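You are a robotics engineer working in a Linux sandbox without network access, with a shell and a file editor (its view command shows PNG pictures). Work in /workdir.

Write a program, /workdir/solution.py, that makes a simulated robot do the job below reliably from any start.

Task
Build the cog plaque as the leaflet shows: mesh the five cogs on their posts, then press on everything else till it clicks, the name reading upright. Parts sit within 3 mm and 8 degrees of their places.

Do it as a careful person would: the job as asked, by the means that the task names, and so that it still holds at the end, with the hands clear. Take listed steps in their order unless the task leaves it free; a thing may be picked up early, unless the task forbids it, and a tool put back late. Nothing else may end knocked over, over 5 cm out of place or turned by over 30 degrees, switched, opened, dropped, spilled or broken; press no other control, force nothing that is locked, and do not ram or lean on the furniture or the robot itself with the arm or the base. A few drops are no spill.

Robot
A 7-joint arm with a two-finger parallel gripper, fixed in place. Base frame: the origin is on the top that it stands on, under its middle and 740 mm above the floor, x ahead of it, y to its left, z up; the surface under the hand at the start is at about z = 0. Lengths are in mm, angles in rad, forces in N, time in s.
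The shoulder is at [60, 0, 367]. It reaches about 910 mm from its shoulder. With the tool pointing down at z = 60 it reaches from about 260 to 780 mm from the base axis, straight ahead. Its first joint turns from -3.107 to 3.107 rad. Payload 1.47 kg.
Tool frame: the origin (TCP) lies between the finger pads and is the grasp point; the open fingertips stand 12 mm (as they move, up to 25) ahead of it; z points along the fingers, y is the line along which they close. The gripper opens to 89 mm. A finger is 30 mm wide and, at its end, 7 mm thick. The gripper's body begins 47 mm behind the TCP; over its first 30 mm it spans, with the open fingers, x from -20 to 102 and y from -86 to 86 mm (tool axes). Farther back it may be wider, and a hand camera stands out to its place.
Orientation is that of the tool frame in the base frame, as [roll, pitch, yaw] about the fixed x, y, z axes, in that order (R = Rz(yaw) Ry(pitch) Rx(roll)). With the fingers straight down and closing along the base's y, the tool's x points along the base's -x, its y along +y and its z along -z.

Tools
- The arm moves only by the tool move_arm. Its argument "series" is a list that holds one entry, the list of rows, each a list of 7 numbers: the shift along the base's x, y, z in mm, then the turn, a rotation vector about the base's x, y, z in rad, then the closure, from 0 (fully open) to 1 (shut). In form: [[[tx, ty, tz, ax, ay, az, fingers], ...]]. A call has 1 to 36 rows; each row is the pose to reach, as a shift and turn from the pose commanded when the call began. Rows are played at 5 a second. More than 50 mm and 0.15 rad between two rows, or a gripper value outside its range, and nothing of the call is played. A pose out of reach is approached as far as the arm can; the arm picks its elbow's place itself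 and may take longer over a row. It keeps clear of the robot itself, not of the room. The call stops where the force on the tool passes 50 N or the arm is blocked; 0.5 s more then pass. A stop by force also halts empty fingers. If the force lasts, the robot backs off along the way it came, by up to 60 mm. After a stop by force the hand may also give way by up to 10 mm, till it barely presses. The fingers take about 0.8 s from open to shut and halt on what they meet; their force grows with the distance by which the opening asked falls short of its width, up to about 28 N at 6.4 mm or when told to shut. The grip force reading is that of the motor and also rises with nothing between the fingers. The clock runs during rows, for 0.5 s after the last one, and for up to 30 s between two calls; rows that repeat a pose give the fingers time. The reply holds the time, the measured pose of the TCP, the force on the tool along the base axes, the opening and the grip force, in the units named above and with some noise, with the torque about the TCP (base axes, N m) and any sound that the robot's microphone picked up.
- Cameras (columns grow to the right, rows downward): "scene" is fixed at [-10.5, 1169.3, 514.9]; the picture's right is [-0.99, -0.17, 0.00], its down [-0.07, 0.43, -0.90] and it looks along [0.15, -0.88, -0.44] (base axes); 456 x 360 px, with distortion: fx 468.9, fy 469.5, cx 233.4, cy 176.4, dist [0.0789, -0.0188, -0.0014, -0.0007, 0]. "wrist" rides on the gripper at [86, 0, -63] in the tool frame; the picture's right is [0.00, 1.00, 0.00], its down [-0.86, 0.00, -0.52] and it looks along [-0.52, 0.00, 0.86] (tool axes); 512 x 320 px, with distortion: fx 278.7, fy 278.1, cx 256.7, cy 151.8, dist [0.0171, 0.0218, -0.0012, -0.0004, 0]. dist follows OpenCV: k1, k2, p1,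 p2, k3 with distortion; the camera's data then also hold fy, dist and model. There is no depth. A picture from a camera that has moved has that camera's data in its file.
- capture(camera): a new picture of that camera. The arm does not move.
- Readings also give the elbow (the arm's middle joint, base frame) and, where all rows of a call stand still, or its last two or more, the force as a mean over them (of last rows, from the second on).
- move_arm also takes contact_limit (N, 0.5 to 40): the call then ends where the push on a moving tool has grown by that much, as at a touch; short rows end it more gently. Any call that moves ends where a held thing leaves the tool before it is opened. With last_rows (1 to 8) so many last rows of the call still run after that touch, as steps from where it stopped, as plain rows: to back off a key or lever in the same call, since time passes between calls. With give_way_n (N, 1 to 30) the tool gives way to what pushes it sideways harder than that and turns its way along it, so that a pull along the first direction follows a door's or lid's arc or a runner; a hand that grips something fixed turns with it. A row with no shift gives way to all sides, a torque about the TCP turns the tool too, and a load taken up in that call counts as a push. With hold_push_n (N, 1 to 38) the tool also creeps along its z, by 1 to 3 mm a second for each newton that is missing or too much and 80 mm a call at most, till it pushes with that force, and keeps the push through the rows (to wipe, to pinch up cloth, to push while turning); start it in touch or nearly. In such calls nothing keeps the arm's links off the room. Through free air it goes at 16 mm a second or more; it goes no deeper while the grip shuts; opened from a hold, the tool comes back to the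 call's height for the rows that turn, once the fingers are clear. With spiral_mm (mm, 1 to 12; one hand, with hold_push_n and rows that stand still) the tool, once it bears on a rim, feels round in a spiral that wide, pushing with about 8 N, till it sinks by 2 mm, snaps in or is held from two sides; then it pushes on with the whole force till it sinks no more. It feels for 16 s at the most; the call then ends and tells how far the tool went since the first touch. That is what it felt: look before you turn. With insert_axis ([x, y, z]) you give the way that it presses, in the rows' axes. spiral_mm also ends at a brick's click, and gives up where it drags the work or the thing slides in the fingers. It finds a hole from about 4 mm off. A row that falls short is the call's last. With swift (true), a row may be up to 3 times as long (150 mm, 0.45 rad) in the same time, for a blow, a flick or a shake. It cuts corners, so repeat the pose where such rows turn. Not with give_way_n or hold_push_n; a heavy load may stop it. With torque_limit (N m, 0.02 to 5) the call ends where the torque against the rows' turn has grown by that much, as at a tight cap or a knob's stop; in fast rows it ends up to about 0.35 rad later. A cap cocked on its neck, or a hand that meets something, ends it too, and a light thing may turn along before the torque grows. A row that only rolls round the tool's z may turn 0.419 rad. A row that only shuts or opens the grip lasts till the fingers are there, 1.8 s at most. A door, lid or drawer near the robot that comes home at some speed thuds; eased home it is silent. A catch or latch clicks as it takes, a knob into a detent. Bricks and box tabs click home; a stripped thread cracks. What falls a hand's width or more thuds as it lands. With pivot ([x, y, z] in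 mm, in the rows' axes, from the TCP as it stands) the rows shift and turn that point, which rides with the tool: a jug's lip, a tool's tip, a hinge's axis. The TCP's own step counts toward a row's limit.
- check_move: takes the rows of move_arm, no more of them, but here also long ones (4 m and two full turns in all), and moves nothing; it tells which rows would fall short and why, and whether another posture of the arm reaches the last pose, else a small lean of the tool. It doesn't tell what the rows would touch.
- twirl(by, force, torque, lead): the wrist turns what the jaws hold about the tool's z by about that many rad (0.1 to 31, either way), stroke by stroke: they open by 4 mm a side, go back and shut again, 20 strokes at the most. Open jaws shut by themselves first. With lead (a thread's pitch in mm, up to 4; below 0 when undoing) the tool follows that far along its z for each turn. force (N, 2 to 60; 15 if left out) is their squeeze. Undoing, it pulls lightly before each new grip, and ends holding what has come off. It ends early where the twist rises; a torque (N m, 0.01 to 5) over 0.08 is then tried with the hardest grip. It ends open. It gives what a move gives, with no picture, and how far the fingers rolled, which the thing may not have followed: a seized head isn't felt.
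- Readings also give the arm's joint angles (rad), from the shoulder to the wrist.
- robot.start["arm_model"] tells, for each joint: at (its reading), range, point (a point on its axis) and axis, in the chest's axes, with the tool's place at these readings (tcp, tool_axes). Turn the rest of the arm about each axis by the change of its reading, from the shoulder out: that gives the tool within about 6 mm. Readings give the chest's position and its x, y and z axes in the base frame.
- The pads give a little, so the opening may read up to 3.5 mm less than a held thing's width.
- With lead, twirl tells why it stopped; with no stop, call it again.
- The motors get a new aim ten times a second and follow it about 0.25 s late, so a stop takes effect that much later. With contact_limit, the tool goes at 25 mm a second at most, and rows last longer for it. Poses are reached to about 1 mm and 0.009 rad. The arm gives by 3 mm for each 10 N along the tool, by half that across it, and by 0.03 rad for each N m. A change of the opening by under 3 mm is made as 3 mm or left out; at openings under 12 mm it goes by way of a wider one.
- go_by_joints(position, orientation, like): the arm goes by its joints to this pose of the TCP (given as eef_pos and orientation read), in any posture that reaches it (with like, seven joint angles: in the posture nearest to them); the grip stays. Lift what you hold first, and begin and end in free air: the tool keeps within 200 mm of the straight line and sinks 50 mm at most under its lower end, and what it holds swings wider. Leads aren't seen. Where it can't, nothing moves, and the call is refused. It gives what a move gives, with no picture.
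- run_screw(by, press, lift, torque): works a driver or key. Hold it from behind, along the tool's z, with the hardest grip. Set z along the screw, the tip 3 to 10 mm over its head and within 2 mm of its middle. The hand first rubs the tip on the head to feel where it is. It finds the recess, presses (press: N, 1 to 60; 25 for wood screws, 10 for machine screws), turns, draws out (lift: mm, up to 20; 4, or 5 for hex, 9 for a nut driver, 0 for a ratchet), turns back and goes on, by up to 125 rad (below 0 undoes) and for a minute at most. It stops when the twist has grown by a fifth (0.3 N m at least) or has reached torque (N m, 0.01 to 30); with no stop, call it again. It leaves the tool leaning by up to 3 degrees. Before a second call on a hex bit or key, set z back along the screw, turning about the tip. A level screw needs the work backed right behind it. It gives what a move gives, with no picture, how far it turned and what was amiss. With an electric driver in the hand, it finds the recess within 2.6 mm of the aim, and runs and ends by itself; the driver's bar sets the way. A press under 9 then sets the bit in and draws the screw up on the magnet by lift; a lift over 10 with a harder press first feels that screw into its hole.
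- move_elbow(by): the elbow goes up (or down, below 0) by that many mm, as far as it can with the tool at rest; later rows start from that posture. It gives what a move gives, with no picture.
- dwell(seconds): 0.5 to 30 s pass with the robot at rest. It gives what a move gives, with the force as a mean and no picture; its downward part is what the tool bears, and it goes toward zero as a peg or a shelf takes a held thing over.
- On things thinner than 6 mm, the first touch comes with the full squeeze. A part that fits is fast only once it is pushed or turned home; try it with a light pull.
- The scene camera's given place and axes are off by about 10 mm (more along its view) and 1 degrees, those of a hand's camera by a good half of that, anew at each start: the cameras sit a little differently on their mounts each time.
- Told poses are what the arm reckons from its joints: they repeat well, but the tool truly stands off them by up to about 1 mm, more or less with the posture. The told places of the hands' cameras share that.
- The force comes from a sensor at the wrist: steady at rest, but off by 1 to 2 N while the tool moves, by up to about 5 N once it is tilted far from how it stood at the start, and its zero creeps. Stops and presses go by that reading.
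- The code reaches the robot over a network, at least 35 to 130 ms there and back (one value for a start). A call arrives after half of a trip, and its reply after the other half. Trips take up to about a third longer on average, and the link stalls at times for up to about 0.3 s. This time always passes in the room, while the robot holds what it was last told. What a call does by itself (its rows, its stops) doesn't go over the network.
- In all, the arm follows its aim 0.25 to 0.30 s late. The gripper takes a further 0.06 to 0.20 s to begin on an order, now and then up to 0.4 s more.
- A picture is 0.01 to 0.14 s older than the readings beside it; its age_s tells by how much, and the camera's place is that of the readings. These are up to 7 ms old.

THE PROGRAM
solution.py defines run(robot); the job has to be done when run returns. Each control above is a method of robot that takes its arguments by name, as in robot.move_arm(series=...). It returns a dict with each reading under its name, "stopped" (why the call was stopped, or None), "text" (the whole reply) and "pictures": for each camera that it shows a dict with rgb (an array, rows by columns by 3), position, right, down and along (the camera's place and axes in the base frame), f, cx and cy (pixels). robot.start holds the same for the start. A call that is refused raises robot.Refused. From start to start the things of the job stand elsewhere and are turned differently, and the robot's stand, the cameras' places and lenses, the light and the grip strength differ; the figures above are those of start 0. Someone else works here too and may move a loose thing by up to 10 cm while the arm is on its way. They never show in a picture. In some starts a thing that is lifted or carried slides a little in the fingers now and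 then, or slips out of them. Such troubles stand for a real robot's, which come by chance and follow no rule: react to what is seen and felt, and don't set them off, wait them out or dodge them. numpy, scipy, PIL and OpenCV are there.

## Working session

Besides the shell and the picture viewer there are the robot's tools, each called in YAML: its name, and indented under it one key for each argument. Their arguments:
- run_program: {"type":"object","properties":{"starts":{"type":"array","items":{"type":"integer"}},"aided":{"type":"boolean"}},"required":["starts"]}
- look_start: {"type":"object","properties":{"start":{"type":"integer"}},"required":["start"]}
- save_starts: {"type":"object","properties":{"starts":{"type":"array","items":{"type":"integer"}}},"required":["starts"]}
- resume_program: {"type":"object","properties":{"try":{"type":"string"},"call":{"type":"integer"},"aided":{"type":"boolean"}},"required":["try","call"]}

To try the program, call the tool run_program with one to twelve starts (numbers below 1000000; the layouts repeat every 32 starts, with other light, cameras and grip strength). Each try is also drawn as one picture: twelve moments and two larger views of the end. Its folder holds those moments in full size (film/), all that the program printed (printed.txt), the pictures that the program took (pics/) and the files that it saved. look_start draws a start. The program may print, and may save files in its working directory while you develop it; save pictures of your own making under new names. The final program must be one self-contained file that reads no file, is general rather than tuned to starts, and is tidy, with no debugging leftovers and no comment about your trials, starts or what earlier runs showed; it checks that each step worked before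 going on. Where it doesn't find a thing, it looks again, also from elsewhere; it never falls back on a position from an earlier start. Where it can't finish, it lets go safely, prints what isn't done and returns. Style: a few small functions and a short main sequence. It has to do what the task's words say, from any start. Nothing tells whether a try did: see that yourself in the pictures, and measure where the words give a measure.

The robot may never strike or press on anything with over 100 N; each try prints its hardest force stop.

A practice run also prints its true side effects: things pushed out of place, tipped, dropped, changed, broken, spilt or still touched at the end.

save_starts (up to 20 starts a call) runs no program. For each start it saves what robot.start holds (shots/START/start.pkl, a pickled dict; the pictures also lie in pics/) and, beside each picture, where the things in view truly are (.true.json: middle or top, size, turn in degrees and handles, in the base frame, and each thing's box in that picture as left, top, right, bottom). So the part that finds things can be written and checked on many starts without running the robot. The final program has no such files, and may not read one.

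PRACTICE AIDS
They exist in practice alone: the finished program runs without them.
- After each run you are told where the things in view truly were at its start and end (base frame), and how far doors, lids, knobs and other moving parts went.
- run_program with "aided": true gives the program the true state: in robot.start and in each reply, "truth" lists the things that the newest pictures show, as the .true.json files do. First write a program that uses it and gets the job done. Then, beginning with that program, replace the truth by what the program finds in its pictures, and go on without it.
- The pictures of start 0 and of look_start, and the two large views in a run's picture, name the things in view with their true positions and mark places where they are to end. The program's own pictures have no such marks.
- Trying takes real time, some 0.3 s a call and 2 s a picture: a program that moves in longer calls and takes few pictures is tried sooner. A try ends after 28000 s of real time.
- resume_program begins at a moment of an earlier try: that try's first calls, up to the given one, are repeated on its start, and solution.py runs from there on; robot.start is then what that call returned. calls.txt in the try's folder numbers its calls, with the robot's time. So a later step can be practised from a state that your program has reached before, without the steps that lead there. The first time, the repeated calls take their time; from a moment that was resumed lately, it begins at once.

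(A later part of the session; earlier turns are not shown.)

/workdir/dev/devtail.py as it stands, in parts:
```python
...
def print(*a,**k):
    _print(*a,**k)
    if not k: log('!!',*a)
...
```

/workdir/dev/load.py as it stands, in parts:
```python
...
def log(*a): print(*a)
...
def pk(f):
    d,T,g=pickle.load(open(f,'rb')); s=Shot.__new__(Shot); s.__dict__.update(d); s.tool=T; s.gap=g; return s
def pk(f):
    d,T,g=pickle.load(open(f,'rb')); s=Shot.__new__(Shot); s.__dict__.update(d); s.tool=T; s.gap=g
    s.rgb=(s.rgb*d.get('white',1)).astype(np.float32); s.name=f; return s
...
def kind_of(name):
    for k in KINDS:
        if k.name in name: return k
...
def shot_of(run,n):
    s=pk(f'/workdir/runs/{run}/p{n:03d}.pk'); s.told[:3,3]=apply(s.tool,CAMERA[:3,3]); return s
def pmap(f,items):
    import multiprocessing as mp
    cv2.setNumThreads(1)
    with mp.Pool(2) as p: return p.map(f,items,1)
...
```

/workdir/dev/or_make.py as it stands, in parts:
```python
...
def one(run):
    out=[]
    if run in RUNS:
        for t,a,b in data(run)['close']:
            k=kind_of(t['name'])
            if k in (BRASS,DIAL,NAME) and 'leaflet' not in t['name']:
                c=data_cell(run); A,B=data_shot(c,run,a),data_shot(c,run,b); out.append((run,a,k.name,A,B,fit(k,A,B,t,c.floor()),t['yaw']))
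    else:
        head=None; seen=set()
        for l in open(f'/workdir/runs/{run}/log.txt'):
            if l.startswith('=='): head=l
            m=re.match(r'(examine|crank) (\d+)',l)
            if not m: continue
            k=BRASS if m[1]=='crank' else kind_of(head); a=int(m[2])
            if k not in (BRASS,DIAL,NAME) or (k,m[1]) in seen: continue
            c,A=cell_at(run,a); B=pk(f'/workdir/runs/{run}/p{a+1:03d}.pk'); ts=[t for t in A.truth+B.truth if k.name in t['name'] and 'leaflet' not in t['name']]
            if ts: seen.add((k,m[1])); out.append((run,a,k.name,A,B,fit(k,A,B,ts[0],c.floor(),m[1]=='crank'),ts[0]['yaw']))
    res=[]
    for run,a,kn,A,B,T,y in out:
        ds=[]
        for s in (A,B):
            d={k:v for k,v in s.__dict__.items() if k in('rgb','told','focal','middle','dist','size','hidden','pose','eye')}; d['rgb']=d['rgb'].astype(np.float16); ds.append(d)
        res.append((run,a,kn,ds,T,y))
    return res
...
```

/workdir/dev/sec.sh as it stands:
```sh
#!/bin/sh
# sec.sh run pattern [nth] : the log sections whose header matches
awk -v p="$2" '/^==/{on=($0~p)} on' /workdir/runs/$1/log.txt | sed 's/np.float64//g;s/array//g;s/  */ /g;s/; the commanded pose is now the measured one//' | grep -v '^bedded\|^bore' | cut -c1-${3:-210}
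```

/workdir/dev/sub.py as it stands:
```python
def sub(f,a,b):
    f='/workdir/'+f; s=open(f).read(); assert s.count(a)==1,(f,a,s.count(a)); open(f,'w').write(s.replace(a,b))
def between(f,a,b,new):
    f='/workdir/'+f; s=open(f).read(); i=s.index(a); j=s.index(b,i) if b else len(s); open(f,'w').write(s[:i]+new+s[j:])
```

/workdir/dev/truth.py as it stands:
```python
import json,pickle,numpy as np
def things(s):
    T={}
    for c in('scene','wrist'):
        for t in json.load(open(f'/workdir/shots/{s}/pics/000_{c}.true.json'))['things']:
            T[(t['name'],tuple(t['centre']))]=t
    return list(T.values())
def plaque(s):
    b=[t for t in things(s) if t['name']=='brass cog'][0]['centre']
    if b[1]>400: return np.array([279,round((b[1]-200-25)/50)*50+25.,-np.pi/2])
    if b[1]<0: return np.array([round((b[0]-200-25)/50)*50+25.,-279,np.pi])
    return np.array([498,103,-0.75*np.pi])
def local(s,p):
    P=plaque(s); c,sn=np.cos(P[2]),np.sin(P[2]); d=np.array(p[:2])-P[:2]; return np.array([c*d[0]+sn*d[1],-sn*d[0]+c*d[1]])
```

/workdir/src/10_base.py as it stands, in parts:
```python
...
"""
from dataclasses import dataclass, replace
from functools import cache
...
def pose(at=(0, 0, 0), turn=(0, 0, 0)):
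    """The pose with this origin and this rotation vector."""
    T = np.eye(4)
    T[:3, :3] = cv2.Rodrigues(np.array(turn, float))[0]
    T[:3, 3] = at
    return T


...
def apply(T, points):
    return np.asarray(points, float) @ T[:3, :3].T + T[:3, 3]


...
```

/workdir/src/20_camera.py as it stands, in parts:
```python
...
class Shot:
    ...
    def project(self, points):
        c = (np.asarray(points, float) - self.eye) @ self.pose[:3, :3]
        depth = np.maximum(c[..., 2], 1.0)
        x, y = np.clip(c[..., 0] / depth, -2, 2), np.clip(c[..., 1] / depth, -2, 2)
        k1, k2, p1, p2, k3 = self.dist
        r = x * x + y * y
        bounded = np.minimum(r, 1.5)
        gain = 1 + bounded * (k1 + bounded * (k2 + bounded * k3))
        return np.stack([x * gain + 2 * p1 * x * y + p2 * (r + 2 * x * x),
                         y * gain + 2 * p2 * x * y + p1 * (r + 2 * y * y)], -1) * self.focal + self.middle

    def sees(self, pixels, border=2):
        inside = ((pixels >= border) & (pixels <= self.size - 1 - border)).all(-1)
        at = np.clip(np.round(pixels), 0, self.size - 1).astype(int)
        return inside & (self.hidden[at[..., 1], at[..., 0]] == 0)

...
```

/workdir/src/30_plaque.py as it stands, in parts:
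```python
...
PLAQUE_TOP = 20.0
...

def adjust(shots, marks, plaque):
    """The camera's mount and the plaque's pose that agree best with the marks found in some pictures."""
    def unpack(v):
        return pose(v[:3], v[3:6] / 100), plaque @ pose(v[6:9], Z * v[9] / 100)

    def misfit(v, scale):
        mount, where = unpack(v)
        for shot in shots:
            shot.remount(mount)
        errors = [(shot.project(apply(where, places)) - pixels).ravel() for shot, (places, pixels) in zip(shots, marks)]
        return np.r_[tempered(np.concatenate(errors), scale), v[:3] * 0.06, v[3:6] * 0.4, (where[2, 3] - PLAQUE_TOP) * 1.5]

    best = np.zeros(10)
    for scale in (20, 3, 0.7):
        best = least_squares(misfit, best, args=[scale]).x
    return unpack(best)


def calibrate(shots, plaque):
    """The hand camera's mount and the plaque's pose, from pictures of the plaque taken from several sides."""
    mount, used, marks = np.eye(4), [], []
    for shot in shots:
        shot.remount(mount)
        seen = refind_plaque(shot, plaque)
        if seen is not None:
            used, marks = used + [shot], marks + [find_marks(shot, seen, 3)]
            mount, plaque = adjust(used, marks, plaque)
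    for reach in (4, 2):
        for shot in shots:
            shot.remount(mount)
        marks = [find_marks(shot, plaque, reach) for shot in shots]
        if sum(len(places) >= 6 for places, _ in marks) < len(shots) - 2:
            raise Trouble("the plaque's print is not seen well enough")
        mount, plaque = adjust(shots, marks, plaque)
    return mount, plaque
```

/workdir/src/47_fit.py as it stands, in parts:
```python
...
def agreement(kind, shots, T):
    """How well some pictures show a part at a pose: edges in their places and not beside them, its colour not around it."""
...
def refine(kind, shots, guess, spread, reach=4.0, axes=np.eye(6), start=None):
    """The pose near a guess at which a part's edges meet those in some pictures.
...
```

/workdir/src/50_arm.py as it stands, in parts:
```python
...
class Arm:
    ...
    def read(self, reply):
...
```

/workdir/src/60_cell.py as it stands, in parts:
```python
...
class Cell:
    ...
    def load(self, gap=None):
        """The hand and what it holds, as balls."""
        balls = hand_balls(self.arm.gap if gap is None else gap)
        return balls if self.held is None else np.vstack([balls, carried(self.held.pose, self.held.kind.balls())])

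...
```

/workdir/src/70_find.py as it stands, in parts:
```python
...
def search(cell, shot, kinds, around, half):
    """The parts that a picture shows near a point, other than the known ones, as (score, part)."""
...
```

```bash
cd /workdir; python3 - <<'E'
import re,glob,numpy as np,pickle
for f in sorted(glob.glob('runs/025*/log.txt')):
    for l in open(f):
        if l.startswith('=='): head=l.split()[1]
        if head in('brass','dial') if 'head' in dir() else 0:
            if l.startswith('short'): g0=re.search(r'gap ([\d.]+)',l)[1]
            if l.startswith('last look'): n0=int(l.split()[2])
            if l.startswith('in hand'):
                n=int(l.split()[2]); rel=[]
                for k in (n0,n):
                    d,T,g=pickle.load(open(f[:-7]+f'p{k:03d}.pk','rb')); t=[t for t in d['truth'] if head in t['name']][0]
                    rel.append(round((np.degrees(np.arctan2(T[1,1],T[0,1]))-t['yaw'])%180,1))
            if l.startswith('engage'): print(f[14:16],head,rel,'mod45',np.round(np.array(rel)%45,1),g0,g,re.search(r'gap ([\d.]+)',l)[1])
E
awk '$2>1705 && $2<1712' runs/025_start35/calls.txt;  awk '$2>1121 && $2<1124' runs/025_start33/calls.txt; dev/sec.sh 025_start45 dial 100 | tail -3; awk '$2>950' runs/025_start45/calls.txt | head -5
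```

```text
33 brass [np.float64(81.8), np.float64(82.2)] mod45 [36.8 37.2] 15.5 15.5 14.8
33 dial [np.float64(58.0), np.float64(58.8)] mod45 [13.  13.8] 34.0 34.0 34.0
34 brass [np.float64(86.4), np.float64(86.2)] mod45 [41.4 41.2] 16.0 16.0 16.0
34 dial [np.float64(168.6), np.float64(168.7)] mod45 [33.6 33.7] 33.6 33.6 33.6
35 brass [np.float64(118.1), np.float64(116.0)] mod45 [28.1 26. ] 15.1 15.1 14.8
35 dial [np.float64(122.5), np.float64(120.7)] mod45 [32.5 30.7] 34.0 34.0 34.0
36 brass [np.float64(110.0), np.float64(110.7)] mod45 [20.  20.7] 14.8 14.8 14.8
36 dial [np.float64(54.4), np.float64(50.9)] mod45 [9.4 5.9] 34.1 33.5 33.5
37 brass [np.float64(77.0), np.float64(77.0)] mod45 [32. 32.] 15.6 15.6 14.7
37 dial [np.float64(108.7), np.float64(109.3)] mod45 [18.7 19.3] 34.1 34.1 34.1
40 brass [np.float64(121.4), np.float64(121.2)] mod45 [31.4 31.2] 15.6 15.6 14.8
40 dial [np.float64(20.9), np.float64(20.4)] mod45 [20.9 20.4] 33.8 33.8 33.8
41 brass [np.float64(118.6), np.float64(112.2)] mod45 [28.6 22.2] 14.7 14.7 14.7
41 dial [np.float64(39.1), np.float64(39.8)] mod45 [39.1 39.8] 33.6 33.6 33.6
43 brass [np.float64(127.3), np.float64(127.3)] mod45 [37.3 37.3] 15.9 15.9 15.5
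43 dial [np.float64(35.3), np.float64(35.3)] mod45 [35.3 35.3] 34.0 34.0 34.0
44 brass [np.float64(128.4), np.float64(128.6)] mod45 [38.4 38.6] 16.0 16.0 16.0
44 dial [np.float64(112.5), np.float64(112.1)] mod45 [22.5 22.1] 33.6 33.6 33.6
45 brass [np.float64(119.5), np.float64(114.4)] mod45 [29.5 24.4] 15.2 14.7 14.7
45 dial [np.float64(63.8), np.float64(63.5)] mod45 [18.8 18.5] 33.9 33.9 33.9
49 brass [np.float64(114.1), np.float64(114.1)] mod45 [24.1 24.1] 14.8 14.8 14.8
49 dial [np.float64(168.3), np.float64(167.7)] mod45 [33.3 32.7] 33.6 33.6 33.6
51 brass [np.float64(114.7), np.float64(112.7)] mod45 [24.7 22.7] 14.7 14.7 14.7
51 dial [np.float64(76.5), np.float64(77.2)] mod45 [31.5 32.2] 33.7 33.7 33.7
1303 1706.8 s move_arm
1304 1707.9 s move_arm
1305 1709.3 s move_arm
1306 1710.7 s move_arm
680 1121.7 s go_by_joints
681 1122.8 s dwell
682 1122.9 s capture
marks [0.8 0.9]
engage beside 0.3 above 1.6 [ 0. -0.3 -4.4 0.5 -0.2 -0.6] t 974.5 [415.2 95.7 48. ] F [-0.8 0.4 4.5]
push 12 t 975.8 [415.6 95.6 46.5] F [-3. -1. 9.1] gap 33.9 28.0 ['heard: snap']
576 951.1 s go_by_joints
577 952.2 s dwell
578 952.3 s capture
579 954.0 s move_arm
580 954.8 s move_arm
```

```bash
cd /workdir; awk '$2>974 && $2<979' runs/025_start45/calls.txt; cat > solution.py <<'E'
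import numpy as np
def show(tag,r):
    print(tag,r['eef_pos'],r['orientation'],r['contact_force'],r['ft_torque'],r['finger_gap'],[l for l in r['text'].split('\n') if not l.startswith(('t:','eef','orient','contact_f','ft_t','finger_','joint','elbow','chest'))]); return r
def run(robot):
    show('start',robot.start)
    show('unload',robot.move_arm(series=[[[0,0,2.5,0,0,0,1]]*2]))
    for k in range(3):
        show('twist',robot.move_arm(series=[[[0,0,0,0,0,0.05,1],[0,0,0,0,0,0.1,1],[0,0,0,0,0,0.1,1]]]))
    show('open',robot.move_arm(series=[[[0,0,0,0,0,0,.5]]]))
    show('up',robot.move_arm(series=[[[0,0,10,0,0,0,.5],[0,0,30,0,0,0,.5]]]))
E
```

```text
590 974.5 s move_arm
591 975.8 s move_arm
592 977.6 s move_arm
```

resume_program:
  try: "025_start45"
  call: 591

```text
start 45: the program ran to its end; ended at 984 s after 6 calls; force stops 0; side effects: none; picture: runs/027_start45/film.png
truly, at the start (base frame, mm): brass cog middle [689.0, 195.0, 15.0], turned -135.0 degrees; steel cog middle [752.0, 369.0, 15.0], turned -135.0 degrees; copper cog middle [851.0, 263.0, 13.0], turned -35.0 degrees; teal cog middle [617.0, 253.0, 15.0], turned -66.0 degrees; iron cog middle [688.0, 305.0, 15.0], turned -44.0 degrees; pink rose cap middle [474.0, 334.0, 9.0], turned -47.0 degrees; pink rose cap middle [483.0, -86.0, 15.0], turned -150.0 degrees; pink rose cap middle [407.0, 262.0, 9.0], turned 21.0 degrees; pink rose cap middle [358.0, -235.0, 12.0], turned 77.0 degrees; pink rose cap middle [481.0, 261.0, 15.0], turned 72.0 degrees; pearl pin middle [300.0, -139.0, 13.0], turned 23.0 degrees; pearl pin middle [438.0, -184.0, 9.0], turned 41.0 degrees; pearl pin middle [391.0, -129.0, 13.0], turned 66.0 degrees; pearl pin middle [341.0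, -120.0, 13.0], turned 27.0 degrees; crank knob middle [264.0, -110.0, 12.0], turned -134.0 degrees; clock dial middle [411.0, -50.0, 11.0], turned 112.0 degrees
truly, at the end (base frame, mm): brass cog middle [551.0, 144.0, 33.0], turned -133.0 degrees; steel cog middle [538.0, 97.0, 33.0], turned -131.0 degrees; copper cog middle [497.0, 95.0, 33.0], turned 4.0 degrees; teal cog middle [490.0, 51.0, 33.0], turned -106.0 degrees; iron cog middle [450.0, 42.0, 33.0], turned -121.0 degrees; pink rose cap middle [450.0, 42.0, 51.0], turned -72.0 degrees; pink rose cap middle [498.0, 95.0, 51.0], turned -55.0 degrees; pink rose cap middle [552.0, 144.0, 51.0], turned -80.0 degrees; pink rose cap middle [490.0, 51.0, 51.0], turned 180.0 degrees; pink rose cap middle [538.0, 97.0, 51.0], turned 99.0 degrees; pearl pin middle [465.0, -29.0, 23.0], turned 165.0 degrees; pearl pin middle [367.0, 70.0, 23.0], turned 151.0 degrees; pearl pin middle [531.0, 234.0, 24.0], turned 149.0 degrees; pearl pin middle [630.0, 135.0, 23.0], turned 113.0 degrees; crank knob middle [535.0, 127.0, 48.0], turned 162.0 degrees; clock dial middle [416.0, 94.0, 25.0], turned -121.0 degrees
start [414.4, 94.4, 46.5] [3.141, -0.032, 0.332] [-5.8, -1.0, 14.5] [-0.09, -0.14, 0.05] 33.9 ['mean force: [-5.01, -0.73, 12.17]']
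unload [414.5, 94.4, 46.5] [3.141, -0.032, 0.332] [-2.9, -0.2, 6.2] [-0.05, -0.15, 0.05] 33.9 []
twist [414.6, 94.4, 46.5] [-3.14, -0.033, 0.428] [-2.3, -0.4, 5.7] [-0.05, -0.15, 0.0] 33.6 []
twist [414.8, 94.4, 46.4] [-3.14, -0.035, 0.527] [-2.7, -0.5, 5.9] [-0.03, -0.19, 0.01] 33.6 []
twist [415.0, 94.5, 46.1] [-3.14, -0.035, 0.627] [-2.6, 0.2, 5.9] [-0.06, -0.16, 0.01] 33.6 []
open [415.0, 94.5, 46.0] [3.141, -0.035, 0.627] [-1.1, 0.4, 0.4] [-0.05, -0.17, 0.03] 44.8 ['mean force: [-1.06, 0.38, 0.52]']
up [414.1, 94.0, 73.8] [3.141, -0.035, 0.627] [-0.7, 0.3, 0.6] [-0.03, -0.12, 0.03] 44.8 []
```

```bash
cd /workdir; cp -r src dev/src_025; for k in knob cap dial name; do echo $k $(for r in runs/025*; do dev/sec.sh ${r#runs/} $k 400; done | grep 'snap' | awk '{print $1 ($1=="push"?$2:"")}' | sort | uniq -c); done
python3 - <<'E'
exec(open('/workdir/dev/sub.py').read())
sub('src/10_base.py','from dataclasses import','from copy import copy\nfrom dataclasses import')
between('src/20_camera.py','        depth = np.maximum(c','    def sees','''        ideal = c[..., :2] / np.maximum(c[..., 2:], 1.0)
        x, y = np.clip(ideal[..., 0], -1.05, 1.05), np.clip(ideal[..., 1], -0.75, 0.75)
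        k1, k2, p1, p2, k3 = self.dist
        r = x * x + y * y
        gain = r * (k1 + r * (k2 + r * k3))
        bend = np.stack([x * gain + 2 * p1 * x * y + p2 * (r + 2 * x * x), y * gain + 2 * p2 * x * y + p1 * (r + 2 * y * y)], -1)
        return (ideal + bend) * self.focal + self.middle

''')
sub('src/30_plaque.py','(where[2, 3] - PLAQUE_TOP) * 1.5]','(where[2, 3] - PLAQUE_TOP) * 6]')
E
cat dev/cal_all.py; python3 - <<'E'
import pickle,glob,numpy as np
fs=[]
for f in sorted(glob.glob('/workdir/shots/*/start.pkl')):
    p=pickle.load(open(f,'rb'))['pictures']['wrist']; fs.append([p['f'],p['cx'],p['cy'],*p['dist']])
print(np.min(fs,0),np.max(fs,0))
E
```

```text
knob 6 engage 5 push12
cap 36 engage 22 push12
dial 6 engage 6 push12
name 3 engage 8 push12 1 push18
exec(open('/workdir/dev/load.py').read())
import truth as tr
def one(run):
    shots=[shot_of(run,n) for n in range(2,8)]
    pl=shots[0].plaque
    try: mount,plaque=calibrate(shots,pl)
    except Trouble as e: return run,None
    res=[]
    for n in list(range(2,8))+data(run).get('survey',[]):
        s=shot_of(run,n); s.remount(mount); places,px=find_marks(s,plaque,7)
        res.append(np.median(np.linalg.norm(s.project(apply(plaque,places))-px,axis=1)) if len(places)>1 else np.nan)
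    return run,(mount,plaque,np.round(res,1))
res=dict(pmap(one,DATA))
for run,r in res.items():
    P=tr.plaque(int(run.split('start')[1])%32); d=data(run)
    print(run[4:], None if r is None else (v6(r[0]).round(1), (r[1][:3,3]-[P[0],P[1],20]).round(1), round(np.degrees(wrap(yaw_of(r[1])-P[2])),2), r[2][~np.isnan(r[2])]))
pickle.dump(res,open('/workdir/dev/cal.pk','wb'))
[ 2.787e+02  2.567e+02  1.518e+02  1.710e-02  2.180e-02 -1.200e-03
 -4.000e-04  0.000e+00] [ 2.787e+02  2.567e+02  1.518e+02  1.710e-02  2.180e-02 -1.200e-03
 -4.000e-04  0.000e+00]
```

```bash
cd /workdir; cp dev/cal.pk dev/cal_old.pk; cat > dev/t14.py <<'E'
exec(open('/workdir/dev/load.py').read())
import truth as tr
src=open('/workdir/src/30_plaque.py').read(); a=src[src.index('def adjust'):src.index('def calibrate')]
runs=[os.path.basename(r) for r in sorted(glob.glob('/workdir/runs/025*'))]
def one(run):
    out=[]
    for w in (1.5,6,30):
        exec(a.replace('PLAQUE_TOP) * 6]',f'PLAQUE_TOP) * {w}]'),globals())
        shots=[shot_of(run,n) for n in range(2,8)]
        mount,plaque=calibrate(shots,shots[0].plaque)
        # cogs seen in close-ups, free fit
        es=[]
        import re
        for l in open(f'/workdir/runs/{run}/log.txt'):
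            if l.startswith('=='): head=l
            m=re.match(r'examine (\d+)',l)
            if m and ('cog' in head or 'name' in head or 'dial' in head) and len(es)<7:
                k=kind_of(head); n=int(m[1]); ss=[pk(f'/workdir/runs/{run}/p{n+i:03d}.pk',mount) for i in (0,1)]
                ts=[t for t in ss[0].truth if k.name in t['name'] and 'leaflet' not in t['name']]
                if not ts or ts[0]['tilt']>1: continue
                t=ts[0]; T=pose(np.subtract(t['centre'],k.shape.middle),Z*rad(t['yaw']))
                Ts=[refine(k,ss,T@pose(turn=Z*y),[3,3,3,.02,.02,.2],3) for y in (0,.15,-.15,.3)]; T=max(Ts,key=lambda T:agreement(k,ss,T))
                if agreement(k,ss,T)>.3: es.append(apply(T,k.shape.middle)-t['centre'])
        out.append(f"z {plaque[2,3]:.1f} mz {mount[2,3]:5.1f} err {np.median(es,0).round(1)}")
    return run[-2:],out
for r in pmap(one,runs): print(*r)
E
time python3 dev/t14.py
```

```text
33 ['z 20.6 mz   5.9 err [-0.7 -0.9  0.3]', 'z 20.1 mz   6.4 err [-0.7 -0.9  0.1]', 'z 20.0 mz   6.4 err [-0.7 -0.9  0.1]']
34 ['z 19.9 mz  -7.2 err [ 0.3 -0.6  0.2]', 'z 20.0 mz  -7.3 err [ 0.3 -0.6  0.3]', 'z 20.0 mz  -7.3 err [ 0.3 -0.6  0.3]']
35 ['z 18.6 mz  -4.7 err [ 1.3  0.6 -0.2]', 'z 19.8 mz  -5.9 err [1.1 0.6 0.6]', 'z 20.0 mz  -6.1 err [1.1 0.6 0.7]']
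36 ['z 20.0 mz  10.2 err [0.5 0.3 0.1]', 'z 20.0 mz  10.2 err [0.5 0.3 0.1]', 'z 20.0 mz  10.2 err [0.5 0.3 0.1]']
37 ['z 20.4 mz  -3.9 err [0.1 0.4 0.8]', 'z 20.1 mz  -3.5 err [0.2 0.4 0.6]', 'z 20.0 mz  -3.5 err [0.2 0.5 0.6]']
40 ['z 20.5 mz   0.6 err [-0.5 -0.3  0.1]', 'z 20.1 mz   1.1 err [-0.5 -0.3 -0.1]', 'z 20.0 mz   1.2 err [-0.5 -0.3 -0.1]']
41 ['z 20.2 mz  -6.3 err [-0.9 -0.4 -0.6]', 'z 20.0 mz  -6.2 err [-0.9 -0.5 -0.7]', 'z 20.0 mz  -6.2 err [-0.9 -0.5 -0.7]']
43 ['z 20.0 mz   2.1 err [ 0.5 -0.  -0.3]', 'z 20.0 mz   2.1 err [ 0.5 -0.  -0.4]', 'z 20.0 mz   2.1 err [ 0.5 -0.  -0.4]']
44 ['z 19.4 mz   5.4 err [ 0.3 -1.7 -1. ]', 'z 19.9 mz   4.9 err [ 0.3 -1.7 -0.6]', 'z 20.0 mz   4.8 err [ 0.3 -1.7 -0.6]']
45 ['z 19.8 mz  -9.3 err [-0.5  0.4  0.1]', 'z 20.0 mz  -9.4 err [-0.5  0.4  0.2]', 'z 20.0 mz  -9.4 err [-0.5  0.4  0.2]']
49 ['z 20.6 mz   1.7 err [ 0.  -0.3  0.7]', 'z 20.1 mz   2.2 err [ 0.1 -0.3  0.5]', 'z 20.0 mz   2.3 err [ 0.1 -0.3  0.4]']
51 ['z 20.4 mz   9.8 err [-0.4 -0.2  0.5]', 'z 20.1 mz  10.1 err [-0.4 -0.2  0.3]', 'z 20.0 mz  10.2 err [-0.4 -0.1  0.3]']
real	1m13.652s
user	2m12.677s
sys	0m4.151s
```

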